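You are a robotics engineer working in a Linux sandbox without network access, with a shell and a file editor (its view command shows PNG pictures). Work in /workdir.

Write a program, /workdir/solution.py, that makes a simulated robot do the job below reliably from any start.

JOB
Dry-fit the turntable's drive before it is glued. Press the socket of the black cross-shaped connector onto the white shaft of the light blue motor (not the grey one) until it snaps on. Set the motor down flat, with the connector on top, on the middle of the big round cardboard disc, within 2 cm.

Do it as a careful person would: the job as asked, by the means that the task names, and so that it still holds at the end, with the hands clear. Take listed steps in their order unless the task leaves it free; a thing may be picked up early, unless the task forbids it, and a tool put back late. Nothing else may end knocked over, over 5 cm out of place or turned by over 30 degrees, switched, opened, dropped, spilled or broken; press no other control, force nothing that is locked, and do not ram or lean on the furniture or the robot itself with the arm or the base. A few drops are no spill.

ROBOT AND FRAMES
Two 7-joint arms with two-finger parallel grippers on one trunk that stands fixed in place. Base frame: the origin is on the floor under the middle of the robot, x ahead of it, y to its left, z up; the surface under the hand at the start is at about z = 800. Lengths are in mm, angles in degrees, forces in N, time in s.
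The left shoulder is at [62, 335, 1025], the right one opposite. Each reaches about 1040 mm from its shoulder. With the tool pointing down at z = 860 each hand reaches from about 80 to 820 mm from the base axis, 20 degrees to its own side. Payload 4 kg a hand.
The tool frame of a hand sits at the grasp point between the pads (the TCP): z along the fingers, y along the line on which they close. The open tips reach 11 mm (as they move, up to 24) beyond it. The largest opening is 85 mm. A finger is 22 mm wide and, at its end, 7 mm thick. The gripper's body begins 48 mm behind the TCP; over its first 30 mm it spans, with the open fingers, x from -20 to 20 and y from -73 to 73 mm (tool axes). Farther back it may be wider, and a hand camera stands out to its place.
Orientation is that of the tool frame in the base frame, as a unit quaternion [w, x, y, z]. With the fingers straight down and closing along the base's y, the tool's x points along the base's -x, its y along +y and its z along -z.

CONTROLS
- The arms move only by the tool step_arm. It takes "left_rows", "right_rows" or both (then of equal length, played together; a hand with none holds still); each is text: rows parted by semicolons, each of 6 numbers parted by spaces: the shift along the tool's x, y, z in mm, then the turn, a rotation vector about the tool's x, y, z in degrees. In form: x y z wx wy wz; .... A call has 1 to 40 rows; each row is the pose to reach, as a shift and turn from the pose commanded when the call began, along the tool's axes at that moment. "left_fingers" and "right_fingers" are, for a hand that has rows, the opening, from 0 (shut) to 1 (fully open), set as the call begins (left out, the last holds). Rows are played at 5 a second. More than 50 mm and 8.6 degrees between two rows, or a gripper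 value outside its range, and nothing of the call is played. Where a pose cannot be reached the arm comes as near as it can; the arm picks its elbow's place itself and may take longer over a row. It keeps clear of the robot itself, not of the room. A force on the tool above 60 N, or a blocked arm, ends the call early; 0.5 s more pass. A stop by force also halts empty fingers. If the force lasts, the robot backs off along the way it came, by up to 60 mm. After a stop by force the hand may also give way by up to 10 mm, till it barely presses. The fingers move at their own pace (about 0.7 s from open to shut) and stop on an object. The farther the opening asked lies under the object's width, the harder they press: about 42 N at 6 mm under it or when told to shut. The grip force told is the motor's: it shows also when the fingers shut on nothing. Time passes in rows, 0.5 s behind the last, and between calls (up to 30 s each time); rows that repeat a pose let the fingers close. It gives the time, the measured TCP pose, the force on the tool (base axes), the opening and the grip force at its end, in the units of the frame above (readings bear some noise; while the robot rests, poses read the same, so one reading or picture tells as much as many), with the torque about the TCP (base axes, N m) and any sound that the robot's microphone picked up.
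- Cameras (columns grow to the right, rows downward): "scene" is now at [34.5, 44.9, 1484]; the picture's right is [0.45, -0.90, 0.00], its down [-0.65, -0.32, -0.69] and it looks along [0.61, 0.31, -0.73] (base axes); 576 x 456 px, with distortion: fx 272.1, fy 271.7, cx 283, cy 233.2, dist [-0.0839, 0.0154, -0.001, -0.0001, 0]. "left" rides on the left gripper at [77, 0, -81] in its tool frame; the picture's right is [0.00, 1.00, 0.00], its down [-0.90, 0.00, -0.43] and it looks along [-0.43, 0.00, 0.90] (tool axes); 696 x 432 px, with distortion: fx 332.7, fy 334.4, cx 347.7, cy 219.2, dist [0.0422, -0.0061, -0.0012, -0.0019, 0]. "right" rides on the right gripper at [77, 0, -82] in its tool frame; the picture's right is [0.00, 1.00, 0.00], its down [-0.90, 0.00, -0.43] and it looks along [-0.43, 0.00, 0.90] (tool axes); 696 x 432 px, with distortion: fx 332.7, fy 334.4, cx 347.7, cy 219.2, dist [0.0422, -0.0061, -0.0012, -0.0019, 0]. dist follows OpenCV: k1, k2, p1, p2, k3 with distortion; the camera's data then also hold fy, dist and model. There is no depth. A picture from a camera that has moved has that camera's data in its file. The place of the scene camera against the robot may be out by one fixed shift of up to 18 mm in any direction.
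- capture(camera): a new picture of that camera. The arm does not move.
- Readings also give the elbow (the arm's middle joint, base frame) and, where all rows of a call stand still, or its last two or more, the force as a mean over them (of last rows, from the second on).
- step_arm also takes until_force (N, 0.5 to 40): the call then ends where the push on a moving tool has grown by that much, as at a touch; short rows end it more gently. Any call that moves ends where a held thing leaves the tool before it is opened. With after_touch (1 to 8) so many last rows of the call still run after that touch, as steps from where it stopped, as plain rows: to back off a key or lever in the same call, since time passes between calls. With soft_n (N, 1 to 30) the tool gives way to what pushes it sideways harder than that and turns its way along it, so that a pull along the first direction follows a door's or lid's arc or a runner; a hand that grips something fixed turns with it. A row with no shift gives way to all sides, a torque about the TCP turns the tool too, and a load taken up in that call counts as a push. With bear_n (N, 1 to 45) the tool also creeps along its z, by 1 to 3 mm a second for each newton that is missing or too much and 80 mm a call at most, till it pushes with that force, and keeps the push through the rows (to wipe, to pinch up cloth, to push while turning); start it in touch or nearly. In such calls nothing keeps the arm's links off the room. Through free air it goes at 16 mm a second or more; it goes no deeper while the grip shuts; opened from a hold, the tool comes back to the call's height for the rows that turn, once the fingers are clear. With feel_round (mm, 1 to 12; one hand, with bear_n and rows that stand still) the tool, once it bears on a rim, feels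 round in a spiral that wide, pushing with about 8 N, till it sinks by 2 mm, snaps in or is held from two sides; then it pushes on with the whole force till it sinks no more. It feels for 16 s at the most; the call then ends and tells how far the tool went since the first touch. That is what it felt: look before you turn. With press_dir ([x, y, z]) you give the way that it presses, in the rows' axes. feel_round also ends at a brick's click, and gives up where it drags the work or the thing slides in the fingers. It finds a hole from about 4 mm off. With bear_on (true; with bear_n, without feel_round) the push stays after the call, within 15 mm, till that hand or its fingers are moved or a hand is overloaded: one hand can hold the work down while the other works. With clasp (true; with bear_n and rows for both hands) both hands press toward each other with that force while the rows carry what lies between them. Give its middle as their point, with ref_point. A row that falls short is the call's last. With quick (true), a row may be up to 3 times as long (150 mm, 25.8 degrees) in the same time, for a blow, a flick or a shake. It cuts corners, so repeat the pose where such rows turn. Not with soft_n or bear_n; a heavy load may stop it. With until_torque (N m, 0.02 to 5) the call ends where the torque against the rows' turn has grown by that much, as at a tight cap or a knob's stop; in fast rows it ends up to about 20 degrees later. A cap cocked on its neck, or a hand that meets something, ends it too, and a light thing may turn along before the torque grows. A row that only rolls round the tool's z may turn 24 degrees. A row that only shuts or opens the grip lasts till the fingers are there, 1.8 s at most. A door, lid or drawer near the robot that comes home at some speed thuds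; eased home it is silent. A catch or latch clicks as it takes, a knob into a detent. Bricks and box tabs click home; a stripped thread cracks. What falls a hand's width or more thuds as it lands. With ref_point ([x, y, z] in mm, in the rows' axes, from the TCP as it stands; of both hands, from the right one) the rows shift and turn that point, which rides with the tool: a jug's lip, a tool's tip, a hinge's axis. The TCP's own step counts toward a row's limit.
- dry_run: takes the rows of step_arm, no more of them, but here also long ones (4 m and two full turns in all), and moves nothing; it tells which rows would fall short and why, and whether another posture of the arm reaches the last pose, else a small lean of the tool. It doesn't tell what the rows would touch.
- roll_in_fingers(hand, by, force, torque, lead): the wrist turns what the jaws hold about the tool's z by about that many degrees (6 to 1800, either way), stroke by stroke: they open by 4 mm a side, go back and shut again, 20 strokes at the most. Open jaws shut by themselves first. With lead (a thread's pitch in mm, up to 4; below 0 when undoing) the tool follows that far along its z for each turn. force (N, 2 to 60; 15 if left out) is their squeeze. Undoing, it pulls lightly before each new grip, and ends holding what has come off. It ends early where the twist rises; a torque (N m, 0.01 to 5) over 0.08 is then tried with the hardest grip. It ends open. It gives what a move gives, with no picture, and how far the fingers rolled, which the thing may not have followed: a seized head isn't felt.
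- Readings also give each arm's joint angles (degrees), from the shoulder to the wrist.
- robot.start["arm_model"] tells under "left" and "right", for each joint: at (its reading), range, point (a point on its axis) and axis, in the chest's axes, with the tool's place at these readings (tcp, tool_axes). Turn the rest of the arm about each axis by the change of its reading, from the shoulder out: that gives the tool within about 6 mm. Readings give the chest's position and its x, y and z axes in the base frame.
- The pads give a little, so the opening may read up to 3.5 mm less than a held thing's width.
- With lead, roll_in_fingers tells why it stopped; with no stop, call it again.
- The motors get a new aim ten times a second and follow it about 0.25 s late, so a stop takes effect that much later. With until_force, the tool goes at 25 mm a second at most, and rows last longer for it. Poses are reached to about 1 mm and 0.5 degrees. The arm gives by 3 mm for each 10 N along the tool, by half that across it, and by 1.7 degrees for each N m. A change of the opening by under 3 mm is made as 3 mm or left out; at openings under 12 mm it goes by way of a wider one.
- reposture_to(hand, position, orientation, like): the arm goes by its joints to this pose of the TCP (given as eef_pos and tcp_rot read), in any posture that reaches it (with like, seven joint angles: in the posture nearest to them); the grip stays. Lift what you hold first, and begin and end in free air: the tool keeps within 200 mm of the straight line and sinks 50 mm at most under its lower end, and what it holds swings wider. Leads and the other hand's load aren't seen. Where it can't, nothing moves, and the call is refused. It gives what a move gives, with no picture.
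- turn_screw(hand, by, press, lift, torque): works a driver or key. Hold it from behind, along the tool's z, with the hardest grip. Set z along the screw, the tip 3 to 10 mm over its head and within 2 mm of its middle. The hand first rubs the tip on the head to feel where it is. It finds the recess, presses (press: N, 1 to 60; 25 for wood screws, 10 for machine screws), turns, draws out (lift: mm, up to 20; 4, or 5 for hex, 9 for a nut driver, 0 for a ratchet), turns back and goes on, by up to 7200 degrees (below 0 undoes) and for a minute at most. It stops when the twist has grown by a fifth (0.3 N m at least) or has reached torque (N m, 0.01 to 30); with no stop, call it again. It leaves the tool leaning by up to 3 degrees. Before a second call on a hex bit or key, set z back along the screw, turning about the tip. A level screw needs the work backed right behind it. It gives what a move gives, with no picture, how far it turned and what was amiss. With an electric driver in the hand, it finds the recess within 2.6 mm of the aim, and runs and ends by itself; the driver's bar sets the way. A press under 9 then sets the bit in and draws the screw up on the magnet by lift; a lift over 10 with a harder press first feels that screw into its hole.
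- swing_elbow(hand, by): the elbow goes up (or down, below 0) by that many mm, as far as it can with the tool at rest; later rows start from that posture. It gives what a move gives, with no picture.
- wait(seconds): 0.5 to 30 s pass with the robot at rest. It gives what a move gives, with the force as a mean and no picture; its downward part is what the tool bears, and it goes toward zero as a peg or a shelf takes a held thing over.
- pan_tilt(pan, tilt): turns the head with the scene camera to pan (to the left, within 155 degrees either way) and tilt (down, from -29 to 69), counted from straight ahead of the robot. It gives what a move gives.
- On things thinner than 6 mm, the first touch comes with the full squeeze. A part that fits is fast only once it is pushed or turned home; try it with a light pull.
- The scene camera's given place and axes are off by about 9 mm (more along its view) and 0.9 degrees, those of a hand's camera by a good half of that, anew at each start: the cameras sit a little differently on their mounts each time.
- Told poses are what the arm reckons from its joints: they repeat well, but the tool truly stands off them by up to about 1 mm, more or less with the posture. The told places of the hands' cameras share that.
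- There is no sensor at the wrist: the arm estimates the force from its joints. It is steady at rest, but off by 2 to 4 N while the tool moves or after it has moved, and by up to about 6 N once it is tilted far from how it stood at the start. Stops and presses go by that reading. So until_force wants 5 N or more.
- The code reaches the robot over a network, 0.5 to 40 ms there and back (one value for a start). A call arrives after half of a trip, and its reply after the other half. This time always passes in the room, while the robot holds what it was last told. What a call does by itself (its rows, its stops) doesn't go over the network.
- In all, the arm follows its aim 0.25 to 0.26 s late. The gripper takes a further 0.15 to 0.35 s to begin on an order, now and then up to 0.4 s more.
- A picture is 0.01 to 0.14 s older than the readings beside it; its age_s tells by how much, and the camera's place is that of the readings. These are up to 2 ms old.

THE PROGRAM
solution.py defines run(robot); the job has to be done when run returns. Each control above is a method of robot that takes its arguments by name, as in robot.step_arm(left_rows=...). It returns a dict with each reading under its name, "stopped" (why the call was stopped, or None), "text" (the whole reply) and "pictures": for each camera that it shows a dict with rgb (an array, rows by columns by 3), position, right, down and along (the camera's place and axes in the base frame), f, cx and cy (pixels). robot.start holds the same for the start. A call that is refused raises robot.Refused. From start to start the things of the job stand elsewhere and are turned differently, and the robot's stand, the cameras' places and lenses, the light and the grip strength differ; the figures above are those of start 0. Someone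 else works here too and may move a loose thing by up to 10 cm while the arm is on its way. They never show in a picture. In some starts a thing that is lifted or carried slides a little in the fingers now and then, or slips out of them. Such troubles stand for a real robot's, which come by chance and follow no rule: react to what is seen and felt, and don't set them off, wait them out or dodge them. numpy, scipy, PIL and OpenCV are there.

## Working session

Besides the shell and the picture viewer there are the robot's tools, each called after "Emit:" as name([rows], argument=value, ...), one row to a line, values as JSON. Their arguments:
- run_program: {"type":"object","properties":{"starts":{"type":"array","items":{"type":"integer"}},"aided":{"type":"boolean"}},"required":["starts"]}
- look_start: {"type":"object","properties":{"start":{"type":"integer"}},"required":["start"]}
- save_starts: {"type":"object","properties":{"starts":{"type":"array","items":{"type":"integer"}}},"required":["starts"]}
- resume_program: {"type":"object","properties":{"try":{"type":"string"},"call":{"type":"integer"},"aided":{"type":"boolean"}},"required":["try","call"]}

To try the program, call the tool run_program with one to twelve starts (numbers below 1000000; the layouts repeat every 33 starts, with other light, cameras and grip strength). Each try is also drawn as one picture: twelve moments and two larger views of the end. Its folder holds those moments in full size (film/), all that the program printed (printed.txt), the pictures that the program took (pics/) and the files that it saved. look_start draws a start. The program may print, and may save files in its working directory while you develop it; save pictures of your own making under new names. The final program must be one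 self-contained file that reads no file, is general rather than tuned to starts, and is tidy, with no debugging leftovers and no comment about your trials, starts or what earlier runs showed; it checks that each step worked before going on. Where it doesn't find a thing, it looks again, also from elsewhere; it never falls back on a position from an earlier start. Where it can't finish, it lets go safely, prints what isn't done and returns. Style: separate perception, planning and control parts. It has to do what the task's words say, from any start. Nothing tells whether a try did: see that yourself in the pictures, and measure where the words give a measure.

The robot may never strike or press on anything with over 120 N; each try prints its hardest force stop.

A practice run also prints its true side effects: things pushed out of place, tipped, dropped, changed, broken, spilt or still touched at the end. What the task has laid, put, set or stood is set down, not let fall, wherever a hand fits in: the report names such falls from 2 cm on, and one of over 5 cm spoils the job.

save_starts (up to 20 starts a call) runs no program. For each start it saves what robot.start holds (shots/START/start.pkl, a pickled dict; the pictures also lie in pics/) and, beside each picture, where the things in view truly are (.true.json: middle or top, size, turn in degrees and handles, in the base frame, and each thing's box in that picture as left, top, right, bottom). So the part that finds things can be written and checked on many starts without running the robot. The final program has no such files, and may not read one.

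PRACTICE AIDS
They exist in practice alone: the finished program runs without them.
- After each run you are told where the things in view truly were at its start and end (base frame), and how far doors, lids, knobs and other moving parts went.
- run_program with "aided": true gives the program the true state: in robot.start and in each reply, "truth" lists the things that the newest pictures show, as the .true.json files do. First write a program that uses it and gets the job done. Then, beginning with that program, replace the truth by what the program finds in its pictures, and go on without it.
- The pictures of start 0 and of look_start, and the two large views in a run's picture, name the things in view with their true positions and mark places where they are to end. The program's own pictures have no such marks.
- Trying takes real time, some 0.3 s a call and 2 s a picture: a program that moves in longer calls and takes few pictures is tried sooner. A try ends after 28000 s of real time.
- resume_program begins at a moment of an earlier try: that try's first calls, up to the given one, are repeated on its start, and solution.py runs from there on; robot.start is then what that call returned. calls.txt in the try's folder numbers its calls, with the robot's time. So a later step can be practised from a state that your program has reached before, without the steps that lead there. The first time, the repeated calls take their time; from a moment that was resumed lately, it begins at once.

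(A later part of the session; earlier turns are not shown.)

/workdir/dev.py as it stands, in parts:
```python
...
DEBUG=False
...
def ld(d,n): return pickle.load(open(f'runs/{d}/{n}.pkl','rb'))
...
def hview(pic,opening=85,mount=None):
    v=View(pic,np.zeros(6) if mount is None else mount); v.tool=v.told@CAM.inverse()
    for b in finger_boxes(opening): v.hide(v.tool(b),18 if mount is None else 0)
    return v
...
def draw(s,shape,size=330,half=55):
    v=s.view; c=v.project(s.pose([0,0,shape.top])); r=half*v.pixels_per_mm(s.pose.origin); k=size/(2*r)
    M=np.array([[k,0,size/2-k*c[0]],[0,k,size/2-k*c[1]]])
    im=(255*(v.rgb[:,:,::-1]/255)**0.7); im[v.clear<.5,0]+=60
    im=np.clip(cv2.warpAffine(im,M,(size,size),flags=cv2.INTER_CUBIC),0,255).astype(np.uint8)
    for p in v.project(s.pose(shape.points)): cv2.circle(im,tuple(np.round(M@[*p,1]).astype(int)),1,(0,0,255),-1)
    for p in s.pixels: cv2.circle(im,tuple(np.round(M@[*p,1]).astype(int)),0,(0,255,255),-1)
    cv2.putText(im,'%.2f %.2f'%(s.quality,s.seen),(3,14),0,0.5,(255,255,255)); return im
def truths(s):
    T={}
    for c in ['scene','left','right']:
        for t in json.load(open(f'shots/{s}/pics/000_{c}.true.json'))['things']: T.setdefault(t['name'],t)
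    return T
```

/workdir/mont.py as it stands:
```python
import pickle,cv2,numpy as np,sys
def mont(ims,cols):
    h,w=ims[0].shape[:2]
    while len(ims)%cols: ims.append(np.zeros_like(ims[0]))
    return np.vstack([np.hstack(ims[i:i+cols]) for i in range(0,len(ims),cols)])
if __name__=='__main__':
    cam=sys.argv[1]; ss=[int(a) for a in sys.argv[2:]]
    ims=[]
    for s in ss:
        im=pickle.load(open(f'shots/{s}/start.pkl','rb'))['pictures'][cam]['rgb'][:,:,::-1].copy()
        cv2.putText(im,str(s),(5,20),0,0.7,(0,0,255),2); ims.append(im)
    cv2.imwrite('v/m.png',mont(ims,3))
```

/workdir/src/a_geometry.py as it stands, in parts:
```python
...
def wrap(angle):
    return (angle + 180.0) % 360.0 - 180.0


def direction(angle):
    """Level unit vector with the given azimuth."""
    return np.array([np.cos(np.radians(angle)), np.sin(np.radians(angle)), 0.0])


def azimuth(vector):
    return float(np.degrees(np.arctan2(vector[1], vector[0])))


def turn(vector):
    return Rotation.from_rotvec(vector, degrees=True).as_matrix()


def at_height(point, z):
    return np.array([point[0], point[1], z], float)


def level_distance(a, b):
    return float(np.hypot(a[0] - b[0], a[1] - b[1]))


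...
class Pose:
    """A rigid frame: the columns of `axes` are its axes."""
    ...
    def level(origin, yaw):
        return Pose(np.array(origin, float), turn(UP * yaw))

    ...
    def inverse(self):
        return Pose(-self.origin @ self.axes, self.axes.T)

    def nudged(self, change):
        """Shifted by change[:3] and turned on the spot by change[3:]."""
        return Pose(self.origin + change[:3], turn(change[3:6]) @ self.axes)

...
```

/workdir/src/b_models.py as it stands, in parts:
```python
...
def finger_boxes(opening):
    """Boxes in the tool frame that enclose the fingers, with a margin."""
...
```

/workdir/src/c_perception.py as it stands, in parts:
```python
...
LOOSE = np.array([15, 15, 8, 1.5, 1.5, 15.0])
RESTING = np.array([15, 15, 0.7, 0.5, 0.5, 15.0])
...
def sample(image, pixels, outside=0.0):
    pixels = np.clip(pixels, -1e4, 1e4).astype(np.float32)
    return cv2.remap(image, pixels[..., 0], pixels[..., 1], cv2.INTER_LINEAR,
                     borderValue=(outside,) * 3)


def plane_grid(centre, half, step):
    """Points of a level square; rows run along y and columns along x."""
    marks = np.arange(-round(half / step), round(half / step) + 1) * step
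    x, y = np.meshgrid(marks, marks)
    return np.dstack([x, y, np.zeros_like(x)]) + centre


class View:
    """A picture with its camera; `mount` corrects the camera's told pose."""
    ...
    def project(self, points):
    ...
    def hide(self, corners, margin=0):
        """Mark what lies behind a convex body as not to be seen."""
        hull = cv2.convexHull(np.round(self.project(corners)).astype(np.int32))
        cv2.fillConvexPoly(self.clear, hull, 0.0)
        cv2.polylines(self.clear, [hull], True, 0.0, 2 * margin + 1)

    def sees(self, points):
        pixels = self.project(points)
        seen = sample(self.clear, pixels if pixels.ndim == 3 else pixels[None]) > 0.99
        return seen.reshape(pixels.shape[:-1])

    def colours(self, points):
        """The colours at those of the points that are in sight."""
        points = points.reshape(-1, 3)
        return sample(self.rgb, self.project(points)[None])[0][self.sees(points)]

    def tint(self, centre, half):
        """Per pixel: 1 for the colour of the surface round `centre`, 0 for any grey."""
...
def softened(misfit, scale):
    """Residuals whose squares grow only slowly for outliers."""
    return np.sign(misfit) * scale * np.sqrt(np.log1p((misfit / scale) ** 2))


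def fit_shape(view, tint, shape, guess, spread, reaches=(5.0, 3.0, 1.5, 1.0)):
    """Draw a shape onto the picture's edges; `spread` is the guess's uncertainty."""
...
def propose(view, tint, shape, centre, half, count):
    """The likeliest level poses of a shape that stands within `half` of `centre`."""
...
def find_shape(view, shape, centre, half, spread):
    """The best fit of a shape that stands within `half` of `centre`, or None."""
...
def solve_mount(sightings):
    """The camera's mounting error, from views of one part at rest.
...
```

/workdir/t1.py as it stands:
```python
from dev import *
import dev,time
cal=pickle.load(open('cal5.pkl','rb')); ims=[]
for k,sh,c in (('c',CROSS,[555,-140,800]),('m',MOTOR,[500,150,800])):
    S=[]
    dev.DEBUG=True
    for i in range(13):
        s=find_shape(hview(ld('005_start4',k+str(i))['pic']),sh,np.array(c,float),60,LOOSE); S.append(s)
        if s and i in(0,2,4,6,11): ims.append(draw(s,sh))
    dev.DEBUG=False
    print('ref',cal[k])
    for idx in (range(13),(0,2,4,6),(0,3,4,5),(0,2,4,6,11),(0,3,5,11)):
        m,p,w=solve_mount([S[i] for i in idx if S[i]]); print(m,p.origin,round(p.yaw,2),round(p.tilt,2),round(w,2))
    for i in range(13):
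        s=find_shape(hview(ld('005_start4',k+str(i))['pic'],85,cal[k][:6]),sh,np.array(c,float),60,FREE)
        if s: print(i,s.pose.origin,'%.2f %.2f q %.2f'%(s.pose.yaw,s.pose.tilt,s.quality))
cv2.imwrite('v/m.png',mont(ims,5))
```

View /workdir/v/m.png

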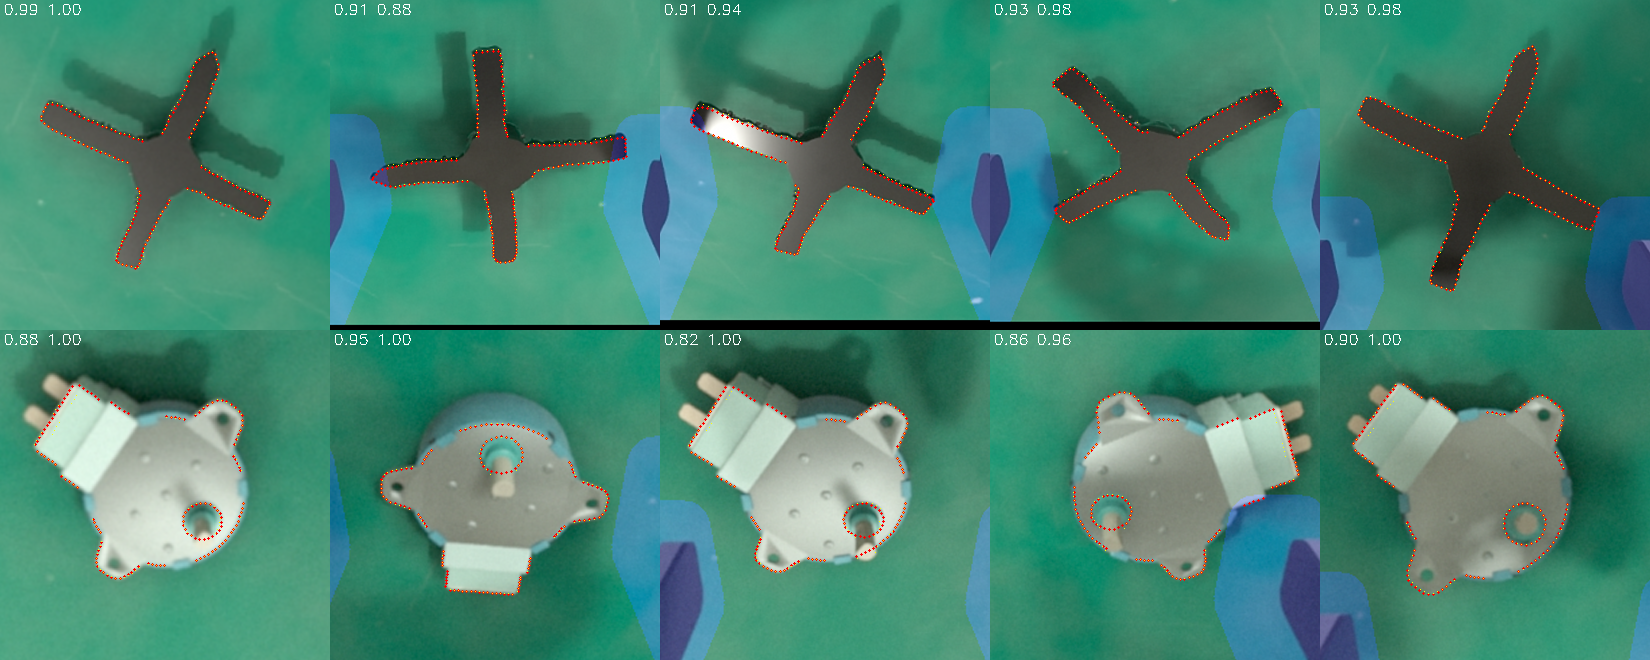

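```bash
cd /workdir
cat >> src/c_perception.py <<'E'
def blueness(view, motor):
    """How much bluer a motor's casing is than its bare metal lid (0: grey)."""
    toward = azimuth(motor.inverse()(view.camera.origin))
    sides = [a for a in range(0, 360, 5)
             if abs(wrap(a - toward)) < 70 and abs(wrap(a)) > 42 and abs(abs(wrap(a)) - 90) > 22]
    wall = [MOTOR_RADIUS * direction(a) + z * UP for a in sides for z in (9, 12, 15, 18)]
    tabs = [23.7 * direction(a + b) + MOTOR_HEIGHT * UP
            for a in (45, 135, 225, 315) for b in range(-4, 5)]
    casing = view.colours(motor(wall + tabs))
    lid = view.colours(motor(plane_grid(np.array([4, 0, MOTOR_HEIGHT]), 10, 2)))
    if not len(casing) or not len(lid):
        return 0.0
    red, green, blue = (np.log(casing + 5) - np.log(np.median(lid, axis=0) + 5)).T
    return float(np.percentile(np.minimum(blue - red, 3 * (blue - green)), 75))


def darkness(view, cross):
    """1 for a black connector, 0 for one as bright as its surroundings."""
    face = view.colours(cross(CROSS.points - 3.5 * CROSS.normals))
    around = view.colours(cross(CROSS.points + 9 * CROSS.normals))
    if not len(face) or not len(around):
        return 0.0
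    return float(1 - np.median(face.max(axis=1)) / (np.median(around.max(axis=1)) + 1))


def spot_candidates(view, shape, centre, half):
    """Places in a distant view that look like the part, the best first."""
    rated = []
    for score, pose in propose(view, view.tint(centre, 300), shape, centre, half, 20):
        colour = darkness(view, pose) if shape is CROSS else blueness(view, pose)
        rated.append((score + np.clip(colour, -0.5, 0.5), pose.origin))
    rated.sort(key=lambda entry: -entry[0])
    if DEBUG: print('   cand', [(round(float(r), 2), p[:2]) for r, p in rated[:3]])
    return [place for rating, place in rated if rating > 0.6]


def find_disc(view, centre, half):
    """The middle of the big cardboard disc's top, or None."""
    step = 2.0
    grid = plane_grid(at_height(centre, DISC_TOP), half + DISC_RADIUS + 20, step)
    red, green, blue = cv2.split(cv2.blur(sample(view.rgb, view.project(grid)), (3, 3)))
    seen = cv2.erode(view.sees(grid).astype(np.uint8), np.ones((5, 5))) > 0
    card = seen & (red > 0.76 * green) & (red > 1.05 * blue) & (green > 1.08 * blue)
    bench = cv2.dilate((seen & (red < 0.72 * green)).astype(np.uint8), np.ones((9, 9))) > 0
    card = cv2.morphologyEx(card.astype(np.uint8), cv2.MORPH_OPEN, np.ones((3, 3)))
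    contours, _ = cv2.findContours(card, cv2.RETR_LIST, cv2.CHAIN_APPROX_NONE)
    for contour in sorted(contours, key=cv2.contourArea, reverse=True)[:4]:
        columns, rows = contour[:, 0].T
        rim = grid[rows, columns, :2][bench[rows, columns]]
        if len(rim) < 100 or cv2.contourArea(contour) * step ** 2 < DISC_RADIUS ** 2:
            continue
        circle = np.r_[grid[rows, columns, :2].mean(axis=0), DISC_RADIUS]
        for scale in (30.0, 8.0, 3.0):
            circle = least_squares(
                lambda c: np.r_[softened(np.linalg.norm(rim - c[:2], axis=1) - c[2], scale),
                                3 * (c[2] - DISC_RADIUS)], circle).x
        spokes = rim - circle[:2]
        on_circle = spokes[abs(np.linalg.norm(spokes, axis=1) - circle[2]) < 6]
        covered = len({azimuth(spoke) // 10 for spoke in on_circle}) / 36
        if DEBUG: print('   disc', circle, covered)
        if covered > 0.5 and abs(circle[2] - DISC_RADIUS) < 12:
            return at_height(circle, DISC_TOP)
    return None


E
cat > t2.py <<'E'
from dev import *
import dev,time
dev.DEBUG=False
import io,contextlib
for s in range(33):
    T=truths(s); st=pickle.load(open(f'shots/{s}/start.pkl','rb')); v=View(st['pictures']['scene']); c=np.array([620,50,800.])
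    out=[s]
    for sh,n in((MOTOR,'blue turntable motor'),(CROSS,'black cross connector')):
        R=[(sc,darkness(v,p) if sh is CROSS else blueness(v,p),level_distance(p.origin,T[n]['centre'])) for sc,p in propose(v,v.tint(c,300),sh,c,520,20)]
        g=[r for r in R if r[2]<45]; b=max([r for r in R if r[2]>=45],key=lambda r:r[0]+min(r[1],.5))
        out.append('%s | bad %.2f %.2f  '%('%.2f %5.2f %2.0f'%g[0] if g else '    none     ',b[0],b[1]))
    for cam in('scene','left','right'):
        d=find_disc(v if cam=='scene' else hview(st['pictures'][cam]),np.array([750,0,800.]),300)
        out.append(None if d is None else np.round(d-T['cardboard disc middle']['top'])[:2])
    print(*out)
E
time python3 t2.py
```

```text
0 0.81  0.25 11 | bad 0.53 0.13   0.55  0.28 10 | bad 0.34 0.38   [ 7. 10.] None None
1 0.77  0.12 14 | bad 0.55 0.07   0.48  0.35 11 | bad 0.29 0.47   [14.  8.] None None
2 0.79  0.25 11 | bad 0.41 0.25   0.43  0.34 20 | bad 0.28 0.41   [29. 15.] None None
3 0.76  0.19 11 | bad 0.41 1.15   0.49  0.44 14 | bad 0.28 0.49   [-22.  10.] None None
4 0.83  0.32 26 | bad 0.40 0.82   0.42  0.42 16 | bad 0.28 0.27   [-21.  12.] None None
5 0.78  0.35 12 | bad 0.44 0.25   0.53  0.44  6 | bad 0.29 0.30   [-5.  6.] None None
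6 0.75  0.27  5 | bad 0.40 0.92   0.43  0.36 11 | bad 0.29 0.29   [-18.  -3.] None None
7 0.75  0.23  7 | bad 0.41 1.11   0.58  0.52 13 | bad 0.38 0.17   [ 3. -8.] None [-10.  -3.]
8 0.76  0.32 18 | bad 0.57 0.04   0.45  0.29  4 | bad 0.32 0.41   None None None
9 0.77  0.29 20 | bad 0.52 0.10   0.48  0.37 29 | bad 0.31 0.40   [41. -8.] None None
10 0.77  0.26  1 | bad 0.55 0.08   0.48  0.43 10 | bad 0.29 0.34   [ 3. -6.] None None
11 0.81  0.16  6 | bad 0.40 0.81   0.46  0.39  4 | bad 0.28 0.47   [-5. -1.] None None
12 0.71  0.27 16 | bad 0.39 0.18   0.51  0.31 15 | bad 0.40 0.32   [17. -1.] None None
13 0.78  0.35 18 | bad 0.43 1.21   0.54  0.46 12 | bad 0.33 0.17   [-12.   9.] None [ 7. -5.]
14 0.67  0.30 28 | bad 0.49 0.10   0.31  0.35 17 | bad 0.35 0.42   [31. 10.] None None
15 0.79  0.28  9 | bad 0.54 0.10   0.51  0.48 14 | bad 0.37 0.44   [21.  2.] None None
16 0.71  0.24 33 | bad 0.38 1.10   0.52  0.49 18 | bad 0.29 0.48   [24.  0.] None [-8. -6.]
17 0.85  0.33  4 | bad 0.41 0.56   0.50  0.37 10 | bad 0.28 0.27   [10.  6.] None None
18 0.75  0.22 13 | bad 0.44 0.21   0.37  0.23 21 | bad 0.37 0.29   [14. -4.] None None
19 0.78  0.27 18 | bad 0.58 0.07   0.55  0.44 12 | bad 0.28 0.32   None None None
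20 0.76  0.24 18 | bad 0.40 1.01   0.51  0.45 19 | bad 0.28 0.48   [15. 20.] None None
21 0.70  0.19 15 | bad 0.39 0.26   0.44  0.43 15 | bad 0.32 0.22   [17.  1.] None None
22 0.82  0.28 21 | bad 0.55 0.07   0.49  0.41 31 | bad 0.33 0.39   [29. 12.] None None
23 0.65  0.26  8 | bad 0.43 0.23   0.38  0.28 19 | bad 0.31 0.35   [  9. -11.] None None
24 0.76  0.22 15 | bad 0.41 0.80   0.48  0.38 15 | bad 0.34 0.50   [-14.  20.] None None
25 0.86  0.33 20 | bad 0.42 1.14   0.49  0.50 14 | bad 0.30 0.50   [-5. -8.] None [-0. -3.]
26 0.70  0.26 23 | bad 0.45 0.29   0.56  0.38 16 | bad 0.33 0.35   [21.  9.] None None
27 0.71  0.31 36 | bad 0.56 0.07   0.37 -0.13 28 | bad 0.33 0.33   [41. -2.] None None
28 0.71  0.21 36 | bad 0.53 0.05   0.56  0.42 29 | bad 0.37 0.31   [34. 22.] None None
29 0.81  0.28 16 | bad 0.39 0.90   0.57  0.31 15 | bad 0.34 0.32   [-15.  10.] None None
30 0.73  0.23 38 | bad 0.41 1.04   0.45  0.43 28 | bad 0.32 0.32   [ 6. 33.] None [-4.  1.]
31 0.76  0.30  2 | bad 0.37 1.09   0.38  0.41 10 | bad 0.29 0.16   [ 2. -2.] None None
32 0.77  0.29 25 | bad 0.48 0.28   0.52  0.44 28 | bad 0.30 0.36   [ 31. -12.] None None
real	0m10.784s
user	0m9.414s
sys	0m1.776s
```

```bash
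cd /workdir; python3 - <<'E'
p='src/c_perception.py'; s=open(p).read()
a=s.index('def darkness'); b=s.index('def find_disc')
s=s[:a]+'''def spot_candidates(view, shape, centre, half):
    """Places in a distant view that look like the part, the best first."""
    tint = view.tint(centre, 300)
    if shape is CROSS:
        # From afar the thin arms lose their colour, but they stay dark.
        light = view.rgb.max(axis=2)
        around = cv2.medianBlur(light.astype(np.uint8), 31) + np.float32(1)
        tint = tint * np.clip(light / around, 0, 1.5) ** 2 + np.maximum(light / around - 1, 0)
    rated = propose(view, tint, shape, centre, half, 8)
    if shape is MOTOR:
        rated = [(score + np.clip(blueness(view, pose), 0, 0.15) - 0.25, pose) for score, pose in rated]
    rated.sort(key=lambda entry: -entry[0])
    if DEBUG: print('   cand', [(round(float(r), 2), p.origin[:2]) for r, p in rated[:3]])
    return [pose.origin for rating, pose in rated if rating > 0.4]


'''+s[b:]
open(p,'w').write(s)
E
python3 - <<'E'
from dev import *
import dev
dev.DEBUG=True
for s in range(0,33,3):
    T=truths(s); v=View(pickle.load(open(f'shots/{s}/start.pkl','rb'))['pictures']['scene'])
    print(T['black cross connector']['centre'][:2],end=''); spot_candidates(v,CROSS,np.array([620,50,800.]),500)
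E
cat > src/d_planning.py <<'E'
# =============================================================================
# Planning
# =============================================================================

SHOULDERS = {"left": np.array([62.0, 335.0, 1025.0]), "right": np.array([62.0, -335.0, 1025.0])}
WRIST_BACK = 310.0
WRIST_REACH = (290.0, 716.0)
FINGERS_DOWN = np.diag([1.0, -1.0, -1.0])
CAMERA_PLACE = np.array([77.0, 0.0, -82.0])
CAMERA_ALONG = np.array([-0.43, 0.0, 0.90])

CROSS_GRIP_HEIGHT = 26.0
HOVER = 46.0


def tool_pose(point, heading, lean=0.0):
    """Fingers down, the camera toward `heading`; the tips swing that way by `lean`."""
    return Pose(np.array(point, float), turn(UP * heading) @ turn([0, -lean, 0]) @ FINGERS_DOWN)


def heading_of(tool):
    return azimuth(tool.axes[:, 1]) + 90.0


def outward(side, point):
    """The azimuth of a point from the shoulder: the middle of the wrist's range."""
    return azimuth(point - SHOULDERS[side])


def twist_of(side, tool):
    return wrap(heading_of(tool) - outward(side, tool.origin))


def raised(pose, by):
    return Pose(pose.origin + UP * by, pose.axes)


def reachable(side, *tools):
    for tool in tools:
        span = np.linalg.norm(tool([0, 0, -WRIST_BACK]) - SHOULDERS[side])
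        limit = np.interp(180 - tool.tilt, [10, 30], [150, 60])
        if not WRIST_REACH[0] < span < WRIST_REACH[1] or abs(twist_of(side, tool)) > limit:
            return False
    return True


def park_pose(side):
    point = np.array([400.0, np.copysign(500.0, SHOULDERS[side][1]), 1050.0])
    return tool_pose(point, outward(side, point))


def viewing_pose(side, target, distance, twist=0.0):
    """The most upright pose whose camera looks at `target`, or None."""
    for lean in range(0, 61, 10):
        axes = tool_pose(target, outward(side, target) + twist, lean).axes
        tool = Pose(target - axes @ (CAMERA_PLACE + distance * CAMERA_ALONG), axes)
        tool = raised(tool, max(0.0, TABLE_Z + 75 - tool.origin[2]))
        if reachable(side, tool):
            return tool
    return None


def cross_grips():
    """Tool poses in the connector's frame, with each finger between two arms."""
    return [tool_pose(UP * CROSS_GRIP_HEIGHT, heading) for heading in (47, -43, 137, -133)]


E
cat > src/e_control.py <<'E'
# =============================================================================
# Control
# =============================================================================

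FULL_OPENING = 85.0
TOUCH_FORCE = 7.0


class Setback(Exception):
    """A step did not work; the job lets go, looks again and retries."""


class Body:
    """The robot, with its latest readings and the sounds it has heard."""

    def __init__(self, robot):
        self.robot = robot
        self.reading = robot.start
        self.sounds = []

    def call(self, control, **arguments):
        try:
            self.reading = getattr(self.robot, control)(**arguments)
        except self.robot.Refused as refusal:
            raise Setback(f"{control} was refused: {refusal}") from refusal
        if self.reading.get("heard"):
            self.sounds.append(str(self.reading["heard"]))
        if DEBUG: debug_call(self, control, arguments)
        return self.reading

    def picture(self, camera):
        reply = self.robot.capture(camera=camera)
        if DEBUG: debug_picture(self, camera, reply)
        return reply["pictures"][camera]

    def overview(self, pan, tilt):
        self.call("pan_tilt", pan=pan, tilt=tilt)
        self.call("wait", seconds=0.5)
        return View(self.picture("scene"))


class Hand:
    """One arm with its gripper and camera."""

    def __init__(self, body, side):
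        self.body = body
        self.side = side
        self.mount = None
        self.aim = self.pose

    def read(self, name):
        return self.body.reading[f"{self.side}_{name}"]

    @property
    def pose(self):
        w, x, y, z = self.read("tcp_rot")
        return Pose(np.array(self.read("eef_pos"), float), Rotation.from_quat([x, y, z, w]).as_matrix())

    @property
    def opening(self):
        return float(self.read("opening"))

    def look(self):
        known = self.mount is not None
        view = View(self.body.picture(self.side), self.mount if known else np.zeros(6))
        for corners in finger_boxes(self.opening):
            view.hide(self.pose(corners), 1 if known else 18)
        return view

    def play(self, poses, opening=None, **options):
        """Play poses as rows and keep track of the commanded pose; tell why it stopped."""
        rows = []
        for pose in poses:
            relative = self.aim.inverse() @ pose
            row = np.r_[relative.origin, Rotation.from_matrix(relative.axes).as_rotvec(degrees=True)]
            rows.append(" ".join(f"{value:.3f}" for value in row))
        arguments = {f"{self.side}_rows": "; ".join(rows), **options}
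        if opening is not None:
            arguments[f"{self.side}_fingers"] = opening / FULL_OPENING
        stopped = self.body.call("step_arm", **arguments)["stopped"]
        lost_track = stopped or "bear_n" in options or "out of reach" in self.body.reading["text"]
        self.aim = self.pose if lost_track else poses[-1]
        return stopped

    def path_to(self, goal, step):
        """A straight path that turns the wrist through the middle of its range."""
        roll = self.read("joint angles")[6] * (1 if self.side == "right" else -1)
        first = outward(self.side, self.aim.origin) + roll
        first += wrap(heading_of(self.aim) - first)
        swing = outward(self.side, goal.origin) + twist_of(self.side, goal) - first
        rest = Rotation.from_matrix(self.aim.axes.T @ turn(-UP * swing) @ goal.axes)
        rest = rest.as_rotvec(degrees=True)
        shift = goal.origin - self.aim.origin
        count = int(max(np.linalg.norm(shift) / step, (abs(swing) + np.linalg.norm(rest)) / 8)) + 1
        return [Pose(self.aim.origin + shift * u, turn(UP * swing * u) @ self.aim.axes @ turn(rest * u))
                for u in np.arange(1, count + 1) / count]

    def move(self, goal, opening=None, step=40.0):
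        """Move through free air and make sure that the hand arrived."""
        poses = self.path_to(goal, step) + [goal]
        for start in range(0, len(poses), 20):
            stopped = self.play(poses[start:start + 20], opening)
            if stopped:
                raise Setback(f"the {self.side} hand was stopped: {stopped}")
        error = self.pose.origin - goal.origin
        if np.linalg.norm(error) > 8:
            raise Setback(f"the {self.side} hand did not arrive")
        slant = Rotation.from_matrix(self.pose.axes @ self.aim.axes.T).as_rotvec(degrees=True)
        self.aim = self.aim.nudged(0.3 * np.r_[self.pose.origin - self.aim.origin, slant])

    def feel_toward(self, goal, force=TOUCH_FORCE, step=4.0):
        """Move slowly until something is touched; tell whether that happened."""
        poses = self.path_to(goal, step)
        for start in range(0, len(poses), 40):
            stopped = self.play(poses[start:start + 40], until_force=force)
            if stopped and "as much as was asked" not in stopped:
                raise Setback(f"the {self.side} hand was stopped: {stopped}")
            if stopped:
                return True
        return False

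    def bear_down(self, force, seconds):
        """Push along the tool with a set force."""
        return self.play([self.aim] * round(5 * seconds), bear_n=force)

    def set_fingers(self, opening):
        self.play([self.aim], opening)


E
cat > dbg.py <<'E'
DEBUG = True
import pickle
np.set_printoptions(precision=1, suppress=True, linewidth=200)
_n = [0]
def debug_call(body, control, a):
    L = body.reading
    for side in ('left', 'right'):
        if side + '_rows' in a:
            w, x, y, z = L[side + '_tcp_rot']; P = Pose(np.array(L[side + '_eef_pos']), Rotation.from_quat([x, y, z, w]).as_matrix())
            print('  %s t%.1f' % (side[0].upper(), L['time_s']), P.origin, 'h%.0f l%.1f' % (wrap(heading_of(P)), 180 - P.tilt), 'F', L[side + '_force'], 'op', L[side + '_opening'],
                  {k[-12:]: round(v, 2) if isinstance(v, float) else v for k, v in a.items() if 'rows' not in k} or '', (L['stopped'] or '')[:90],
                  {k: v for k, v in L.items() if k not in body.robot.start and k != 'truth' and 'allow' not in k and 'mean' not in k and 'stopped' not in k} or '')
def debug_picture(body, camera, reply):
    _n[0] += 1
    T = [(t['name'][:10], t['centre'], t.get('yaw'), t.get('tilt')) for t in reply.get('truth', []) if 'blue t' in t['name'] or 'cross' in t['name']]
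    print('  pic', _n[0], camera, body.reading.get(camera + '_opening', ''), T or '')
def pp(p): return '%s yaw %.1f tilt %.1f' % (p.origin, p.yaw, p.tilt)


E
cat > p5.py <<'E'
def run(robot):
    body=Body(robot); R=Hand(body,'right'); L=Hand(body,'left')
    L.move(park_pose('left')); R.move(park_pose('right'))
    v=body.overview(0,50); c0=np.array([620,50,800.])
    c=spot_candidates(v,CROSS,c0,500)[0]; m=spot_candidates(v,MOTOR,c0,500)[0]
    S=[]
    for d,tw in ((260,0),(170,-90),(170,0),(170,90)):
        R.move(viewing_pose('right',c,d,tw)); S.append(find_shape(R.look(),CROSS,c,60,LOOSE)); c=at_height(S[-1].pose.origin,800)
    R.mount,cross,w=solve_mount(S); print(R.mount,pp(cross),w)
    R.move(viewing_pose('right',m,200)); s=find_shape(R.look(),MOTOR,m,60,RESTING); motor=s.pose; print(pp(motor),blueness(s.view,motor))
    g=[g for g in cross_grips() if reachable('right',cross@g,motor@g)][0]
    R.move(raised(cross@g,46),51); R.feel_toward(cross@g); R.set_fingers(0); held=R.pose.inverse()@cross
    R.move(raised(cross@g,42))
    print('held0',pp(g@held))
    def measure():
        nonlocal motor,held
        h=heading_of(motor@g)
        R.move(tool_pose(at_height(motor.origin-36*direction(h),868),h))
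        v=R.look(); t=v.tint(motor.origin,100)
        s=fit_shape(v,t,MOTOR,motor,RESTING); print('motor',pp(s.pose),'%.2f %.2f'%(s.quality,s.seen),'moved',s.pose(SEAT)-motor(SEAT)); motor=s.pose
        s=fit_shape(v,t,CROSS,R.pose@held,np.array([3,3,3,5,5,5.])); held=R.pose.inverse()@s.pose; print('held',pp(g@held),'%.2f %.2f'%(s.quality,s.seen))
    for off,dy in (((0,0),0),((1,0),0),((0,1),0),((-1,0),0),((0,-1.5),0),((2,0),0),((0,3),0),((0,0),20),((0,0),60),((0,0),0)):
        measure()
        goal=motor@Pose.level(SHAFT_TOP+[*off,0],dy)@held.inverse()
        R.move(raised(goal,4))
        hit=R.feel_toward(raised(goal,-9),step=1.5)
        print('TRY',off,dy,hit,pp(Pose.level(-SHAFT_TOP,0)@motor.inverse()@R.pose@held))
        R.move(raised(R.aim,868-R.aim.origin[2]),step=5)
    measure()
    goal=motor@Pose.level(SHAFT_TOP,0)@held.inverse()
    R.move(raised(goal,3))
    for d in np.arange(0,30,1.5):
        R.play([raised(goal,-d)]*2)
        if R.read('force')[2]>48: break
    R.move(raised(goal,0)); v=R.look(); t=v.tint(motor.origin,100)
    R.feel_toward(raised(goal,-16),step=2); R.set_fingers(51); R.move(raised(R.aim,30))
    for lean in (0,25):
        R.move(tool_pose(at_height(motor.origin-36*direction(20),880),20,lean),85); R.look()
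    R.move(viewing_pose('right',np.array([1038,166,800.]),300) or viewing_pose('right',np.array([1038,166,800.]),400)); R.look()
E
cat src/a_* dbg.py src/[b-e]_* p5.py > solution.py
```

```text
[596.0, -48.0]   cand [(0.58, array([602., -40.])), (0.37, array([ 724., -102.])), (0.37, array([ 932., -174.]))]
[546.0, -148.0]   cand [(0.69, array([ 532., -138.])), (0.36, array([846., 240.])), (0.36, array([654., 216.]))]
[546.0, -98.0]   cand [(0.65, array([ 534., -100.])), (0.36, array([514., 158.])), (0.33, array([ 774., -316.]))]
[546.0, -98.0]   cand [(0.63, array([ 570., -110.])), (0.41, array([ 756., -284.])), (0.38, array([ 764., -422.]))]
[596.0, -98.0]   cand [(0.63, array([ 608., -102.])), (0.38, array([662., 484.])), (0.35, array([600., 288.]))]
[546.0, -98.0]   cand [(0.66, array([556., -98.])), (0.4, array([ 672., -370.])), (0.38, array([792., 356.]))]
[546.0, -48.0]   cand [(0.46, array([550., -56.])), (0.43, array([894., 480.])), (0.33, array([ 512., -120.]))]
[546.0, -148.0]   cand [(0.69, array([ 556., -152.])), (0.38, array([ 910., -344.])), (0.36, array([690., 204.]))]
[546.0, -98.0]   cand [(0.62, array([540., -82.])), (0.39, array([ 744., -412.])), (0.38, array([892., 236.]))]
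[596.0, -48.0]   cand [(0.4, array([596., 238.])), (0.4, array([620., -56.])), (0.35, array([ 952., -402.]))]
[496.0, -98.0]   cand [(0.67, array([496., -70.])), (0.36, array([ 754., -232.])), (0.34, array([ 820., -304.]))]
```

Emit:
run_program(starts=[2], aided=true)

```text
start 2: the program ran to its end; ended at 128 s after 105 calls; force stops 0; side effects: none; picture: runs/007_start2/film.png
truly, at the start (base frame, mm): blue motor shaft middle [445.0, 48.0, 830.0], turned to 0.0 degrees (shut 0.0, open 360.0); blue turntable motor middle [458.0, 66.0, 812.0], turned 54.0 degrees; cardboard disc middle top [800.0, 0.0, 804.0], turned -90.0 degrees; black cross connector middle [546.0, -98.0, 807.0], turned -90.0 degrees; super glue tube middle [699.0, -298.0, 805.0], turned 118.0 degrees; big cardboard offcut middle [695.0, 319.0, 802.0], turned -88.0 degrees; super glue tube cap middle [726.0, -284.0, 806.0], turned 118.0 degrees
truly, at the end (base frame, mm): blue motor shaft middle [443.0, 50.0, 830.0], turned to -0.0 degrees (shut 0.0, open 360.0); blue turntable motor middle [452.0, 69.0, 812.0], turned 66.0 degrees; cardboard disc middle top [800.0, 0.0, 804.0], turned -90.0 degrees; grey spare motor middle [1038.0, 166.0, 812.0], turned -150.0 degrees; grey motor shaft middle [1057.0, 177.0, 830.0], turned to 0.0 degrees (shut 0.0, open 360.0); cardboard disc middle [799.0, 0.0, 804.0], turned -90.0 degrees; small hardboard platter middle [1070.0, 20.0, 808.0], turned -90.0 degrees; toy car middle [1035.0, 345.0, 831.0], turned -65.0 degrees; ruler middle [1185.0, 75.0, 801.0], turned -89.0 degrees; washer middle [1127.0, 331.0, 815.0], turned -85.0 degrees; nut middle [1161.0, 319.0, 818.0], turned -68.0 degrees; steel parts dish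 middle [1145.0, 335.0, 817.0], turned -90.0 degrees; nut middle [1155.0, 353.0, 818.0], turned -87.0 degrees; big cardboard offcut middle [695.0, 319.0, 802.0], turned -88.0 degrees; motor lead connector middle [715.0, 616.0, 805.0], turned -32.0 degrees; middle black plastic scrap middle [835.0, -288.0, 801.0], turned -115.0 degrees
truly, parts that move: blue motor shaft turns from 0 (shut) to 360 (open) degrees: 0 at the start, 0 to 0 on the way, -0 at the end; dial turns from 0 (shut) to 355 (open) degrees: 0 at the start, 0 to 0 on the way, 0 at the end; grey motor shaft turns from 0 (shut) to 360 (open) degrees: 0 at the start, 0 to 0 on the way, 0 at the end
48.7 869.4] h102 l1.2 F [-0.5, -1.6, -0.7] op 33.7   
  R t97.2 [447.5  48.3 867.8] h102 l1.2 F [1.2, -0.2, -0.9] op 33.7   
  R t98.1 [447.6  48.3 865.9] h102 l1.1 F [1.7, 0.2, 0.3] op 33.7   
  R t99.0 [447.6  48.3 865.9] h102 l1.1 F [1.2, -0.7, 3.3] op 33.7   
  R t99.9 [447.6  48.3 865.9] h102 l1.1 F [0.7, -1.2, 5.1] op 33.7   
  R t100.8 [447.6  48.3 865.9] h102 l1.1 F [0.0, -2.1, 8.4] op 33.7   
  R t101.7 [447.6  48.3 865.9] h102 l1.1 F [-0.3, -2.5, 10.3] op 33.7   
  R t102.6 [447.6  48.3 865.9] h102 l1.1 F [-1.0, -3.4, 13.6] op 33.7   
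  R t103.5 [447.6  48.3 865.9] h102 l1.1 F [-1.3, -3.9, 15.3] op 33.7   
  R t104.5 [447.6  48.4 865.9] h102 l1.0 F [-2.0, -4.8, 18.6] op 33.7   
  R t105.3 [447.6  48.4 865.9] h102 l1.0 F [-2.4, -5.1, 20.3] op 33.7   
  R t106.3 [447.7  48.4 865.9] h102 l1.0 F [-3.0, -6.0, 23.6] op 33.7   
  R t107.2 [447.6  48.5 865.9] h102 l1.0 F [-2.0, -6.2, 25.0] op 33.7   
  R t108.1 [447.6  48.5 865.9] h102 l0.8 F [-2.5, -7.0, 28.3] op 33.7   
  R t109.0 [447.7  48.5 865.9] h102 l0.8 F [-2.9, -7.5, 30.0] op 33.7   
  R t109.9 [447.7  48.5 865.9] h102 l0.7 F [-3.2, -6.7, 32.9] op 33.7   
  R t110.8 [447.7  48.6 865.9] h102 l0.7 F [-3.5, -7.0, 34.5] op 33.7   
  R t111.7 [447.9  48.8 865.4] h102 l0.8 F [-3.6, -7.4, 36.4] op 33.7   
  R t112.6 [448.2  48.9 864.9] h102 l0.8 F [-3.6, -7.5, 36.8] op 33.7   
  R t113.5 [450.   49.7 860.4] h102 l0.6 F [3.0, -2.1, 22.5] op 33.3   
  R t114.5 [447.4  49.  847.9] h102 l1.0 F [-0.8, -1.1, 14.3] op 13.2   
  R t115.3 [446.8  48.5 867.7] h102 l1.1 F [1.2, 0.0, -1.0] op 13.2   
  pic 18 right 13.2 [('blue turnt', [451.0, 69.0, 812.0], 65.0, 0), ('black cros', [447.0, 46.0, 867.0], 103.0, 91)]
  R t117.7 [446.8  47.4 851. ] h102 l1.1 F [2.7, 0.8, 0.4] op 13.2 {'until_force': 7.0}  
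  R t118.8 [447.1  47.9 850.7] h102 l1.2 F [1.5, 1.6, 0.2] op 51.5 {'ight_fingers': 0.6}  
  R t119.7 [447.5  47.9 881.4] h102 l1.1 F [-0.7, 0.1, -1.8] op 51.5   
  R t122.6 [418.7  48.7 879.7] h20 l0.2 F [0.7, -1.2, -0.7] op 85.1 {'ight_fingers': 1.0}  
  pic 19 right 85.1 [('blue turnt', [452.0, 69.0, 812.0], 66.0, 0), ('black cros', [409.0, -37.0, 807.0], -23.0, 0)]
  R t124.2 [419.7  48.8 880.2] h20 l25.0 F [-0.3, -0.2, -2.4] op 85.1 {'ight_fingers': 1.0}  
  pic 20 right 85.1 [('blue turnt', [452.0, 69.0, 812.0], 66.0, 0), ('black cros', [409.0, -37.0, 807.0], -23.0, 0)]
  R t127.6 [915.9 102.9 939.1] h27 l60.0 F [-1.2, 0.2, -1.2] op 85.1   
  pic 21 right 85.1 [('blue turnt', [452.0, 69.0, 812.0], 66.0, 0)]
```

```bash
cd /workdir; sed -n '11,24p' runs/007_start2/printed.txt | cut -c1-200; grep -E '^(TRY|motor|held)' runs/007_start2/printed.txt | tail -n +4; python3 - <<'E'
import cv2,glob
from mont import mont
F=sorted(glob.glob('runs/007_start2/pics/*.png')); print(len(F),F[:5])
cv2.imwrite('v/m.png',mont([cv2.imread(F[i])[:,130:570] for i in (-15,-13,-10,-5,-4,-1)],3))
E
```

```text
  R t21.8 [550.9 -98.  874.7] h-64 l0.2 F [3.1, -1.4, -0.6] op 85.1   
  pic 3 right 85.1 [('blue turnt', [458.0, 66.0, 812.0], 54.0, 0), ('black cros', [546.0, -98.0, 807.0], -90.0, 0)]
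   fits connector 0.7 [0.66, 0.58, 0.54, 0.97] 0.98
  R t25.0 [ 539.4 -108.7  874.1] h25 l0.2 F [1.5, 0.3, -0.5] op 85.1   
  pic 4 right 85.1 [('blue turnt', [458.0, 66.0, 812.0], 54.0, 0), ('black cros', [546.0, -98.0, 807.0], -90.0, 0)]
   fits connector 0.71 [0.45, 0.59, 0.4, 0.96] 1.0
  R t28.3 [ 554.5 -105.3  875.2] h115 l0.3 F [-0.1, -1.3, -1.0] op 85.1   
  pic 5 right 85.1 [('blue turnt', [458.0, 66.0, 812.0], 54.0, 0), ('black cros', [546.0, -98.0, 807.0], -90.0, 0)]
   fits connector 0.71 [0.58, 0.61, 0.67, 0.97] 1.0
[-5.8  0.6 11.7  0.   0.2  0.1] [545.6 -99.5 800.1] yaw -90.3 tilt 0.1 0.3433873660041013
  R t31.0 [470.1  80.6 897.7] h45 l0.1 F [2.5, -1.2, -1.1] op 85.1   
  pic 6 right 85.1 [('blue turnt', [458.0, 66.0, 812.0], 54.0, 0), ('black cros', [546.0, -98.0, 807.0], -90.0, 0)]
   fits motor 0.79 [0.89, 0.88, 0.88] 1.0
[452.8  60.8 800.1] yaw 53.4 tilt 0.2 0.3096771240234375
TRY (0, 0) 0 True [ 0.1  0.3 -0.8] yaw -0.0 tilt 0.3
motor [453.3  60.7 800.7] yaw 54.7 tilt 0.4 0.90 1.00 moved [ 0.6 -0.4  0.1]
held [ 0.6  1.6 -4. ] yaw 0.0 tilt 1.0 0.85 0.43
TRY (1, 0) 0 True [ 1.  -0.3 -0.6] yaw -0.0 tilt 0.1
motor [453.4  60.8 800.9] yaw 54.7 tilt 0.5 0.91 1.00 moved [0.1 0.1 0.2]
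held [ 0.5  1.7 -3.7] yaw -0.4 tilt 0.2 0.86 0.40
TRY (0, 1) 0 True [ 0.6  1.1 -0.5] yaw -0.0 tilt 0.2
motor [453.3  60.8 800.9] yaw 54.7 tilt 0.6 0.91 1.00 moved [-0.1  0.  -0. ]
held [ 0.3  1.6 -3.7] yaw -0.3 tilt 0.2 0.86 0.40
TRY (-1, 0) 0 True [-0.9  0.1 -0.8] yaw 0.1 tilt 0.1
motor [453.1  60.6 801. ] yaw 54.7 tilt 0.6 0.90 1.00 moved [-0.2 -0.1  0.2]
held [ 0.2  1.7 -3.5] yaw -0.3 tilt 0.1 0.86 0.40
TRY (0, -1.5) 0 True [ 0.6 -1.6 -0.6] yaw 0.0 tilt 0.2
motor [453.1  60.4 800.9] yaw 54.7 tilt 0.7 0.89 1.00 moved [ 0.1 -0.2 -0.2]
held [ 0.1  1.4 -3.9] yaw -0.3 tilt 0.1 0.87 0.40
TRY (2, 0) 0 True [ 1.7  0.4 -0.5] yaw 0.0 tilt 0.3
motor [453.1  60.7 800.9] yaw 54.7 tilt 0.7 0.90 1.00 moved [0.  0.2 0. ]
held [ 0.   1.7 -4. ] yaw -0.6 tilt 0.4 0.86 0.41
TRY (0, 3) 0 True [-0.  3. -1.] yaw -0.1 tilt 0.3
motor [453.1  60.7 800.8] yaw 54.7 tilt 0.7 0.89 1.00 moved [ 0.  0. -0.]
held [ 0.2  1.7 -3.8] yaw -0.1 tilt 0.6 0.87 0.40
TRY (0, 0) 20 True [ 0.1 -0.5 -0.7] yaw 20.3 tilt 0.1
motor [453.2  60.5 800.8] yaw 54.7 tilt 0.8 0.91 1.00 moved [ 0.1 -0.2 -0.1]
held [ 0.2  1.3 -3.8] yaw 0.1 tilt 1.1 0.87 0.41
TRY (0, 0) 60 True [ 0.8  0.3 -0.8] yaw 59.6 tilt 0.3
motor [453.1  60.7 800.9] yaw 54.7 tilt 0.8 0.91 1.00 moved [-0.1  0.2  0.1]
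held [ 0.2  1.5 -3.8] yaw 0.0 tilt 0.8 0.89 0.41
TRY (0, 0) 0 True [-0.5  0.1 -0.8] yaw -0.1 tilt 0.1
motor [453.2  60.8 800.9] yaw 54.7 tilt 0.8 0.89 1.00 moved [0.1 0.1 0. ]
held [ 0.2  1.6 -4.1] yaw -0.2 tilt 0.4 0.86 0.41
24 ['runs/007_start2/pics/000_left.png', 'runs/007_start2/pics/000_right.png', 'runs/007_start2/pics/000_scene.png', 'runs/007_start2/pics/009_scene.png', 'runs/007_start2/pics/011_right.png']
```

View /workdir/v/m.png

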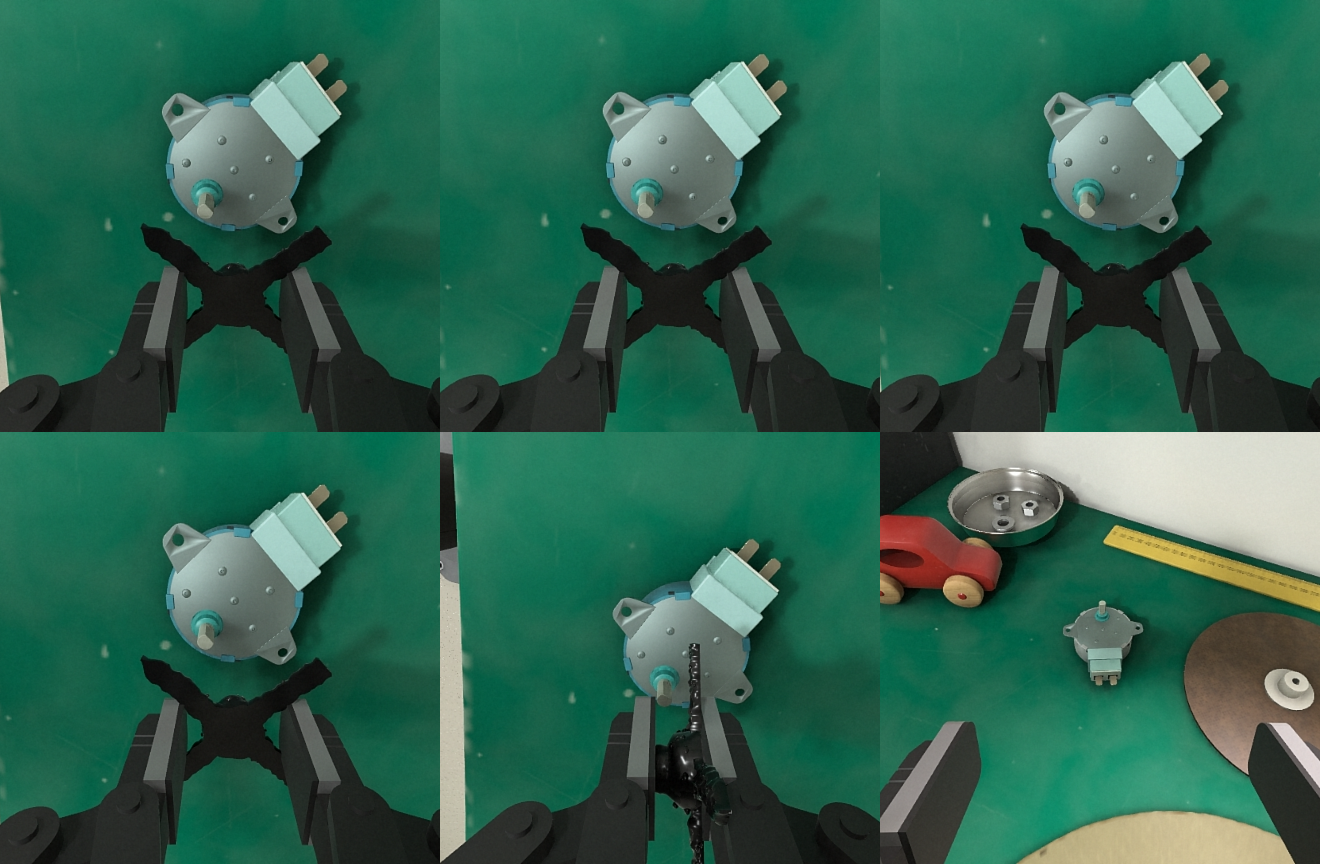

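```bash
cd /workdir; sed -n '25,42p' runs/007_start2/printed.txt | cut -c1-170; python3 - <<'E'
from dev import *
import dev
# snapped state of run 006: where is the outline's origin against the shaft?
ims=[]
for n in ('g4','t3'):
    v=hview(ld('006_start28',n)['pic'],51)
    ims.append(cv2.resize((255*(v.rgb[100:400,200:500,::-1]/255)**.7).astype(np.uint8),(500,500),interpolation=cv2.INTER_CUBIC))
v=hview(ld('006_start28','g4')['pic'],51); t=v.tint(np.array([480,-8,800.]),100)
m=fit_shape(v,t,MOTOR,Pose.level([474,-10,800],-168),LOOSE); print(m.pose.origin,m.pose.yaw,m.quality)
c=fit_shape(v,t,CROSS,m.pose@Pose.level(SEAT,11),np.array([5,5,.5,1,1,10])); r=m.pose.inverse()@c.pose; print(r.origin,r.yaw,c.quality)
ims.append(draw(c,CROSS,500))
cv2.imwrite('v/m.png',mont(ims,3))
E
```

```text
  R t34.2 [ 545.2 -100.2  872.2] h-43 l0.3 F [1.8, 0.6, -1.4] op 51.2 {'ight_fingers': 0.6}  
  R t37.1 [545.8 -99.5 826.4] h-43 l0.3 F [1.0, -1.5, -0.8] op 51.2 {'until_force': 7.0}  
  R t38.7 [545.9 -99.5 826.5] h-43 l0.3 F [1.0, -1.4, -0.5] op 33.7 {'ight_fingers': 0.0}  
  R t39.8 [545.8 -99.2 868.8] h-43 l0.2 F [0.1, -0.1, 0.6] op 33.3   
held0 [ 0.1 -0.3 -0.4] yaw -0.2 tilt 0.2
  R t44.1 [459.2  26.1 867.9] h100 l0.4 F [2.3, -0.8, -1.4] op 33.7   
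  pic 7 right 33.7 [('blue turnt', [458.0, 66.0, 812.0], 54.0, 0), ('black cros', [457.0, 24.0, 845.0], 53.0, 0)]
motor [453.   60.9 800.6] yaw 53.6 tilt 0.3 0.91 1.00 moved [0.4 0.1 0.6]
held [ 0.1  1.3 -3.7] yaw -0.4 tilt 0.4 0.87 0.40
  R t45.1 [445.9  49.4 870. ] h101 l0.6 F [2.2, 0.8, -1.3] op 33.7   
  R t47.0 [445.8  49.6 865.6] h101 l0.7 F [0.1, -0.2, -0.1] op 33.7 {'until_force': 7.0} stopped in row 7 (right hand): the force on the tool changed by as much as was as
TRY (0, 0) 0 True [ 0.1  0.3 -0.8] yaw -0.0 tilt 0.3
  R t47.9 [446.1  49.5 868.2] h101 l0.6 F [1.9, -0.8, 0.8] op 33.7   
  R t48.8 [460.1  24.7 868.1] h101 l0.3 F [1.7, 0.5, -0.9] op 33.7   
  pic 8 right 33.7 [('blue turnt', [458.0, 66.0, 812.0], 55.0, 0), ('black cros', [458.0, 23.0, 845.0], 54.0, 0)]
motor [453.3  60.7 800.7] yaw 54.7 tilt 0.4 0.90 1.00 moved [ 0.6 -0.4  0.1]
held [ 0.6  1.6 -4. ] yaw 0.0 tilt 1.0 0.85 0.43
  R t49.9 [447.5  48.8 870.3] h102 l1.4 F [1.1, -0.1, -2.1] op 33.7   
[476.78  -7.76 799.42] -167.59322422425006 0.6666666666666666
[-12.97   1.01  25.94] 10.94612466772903 0.5743243243243243
```

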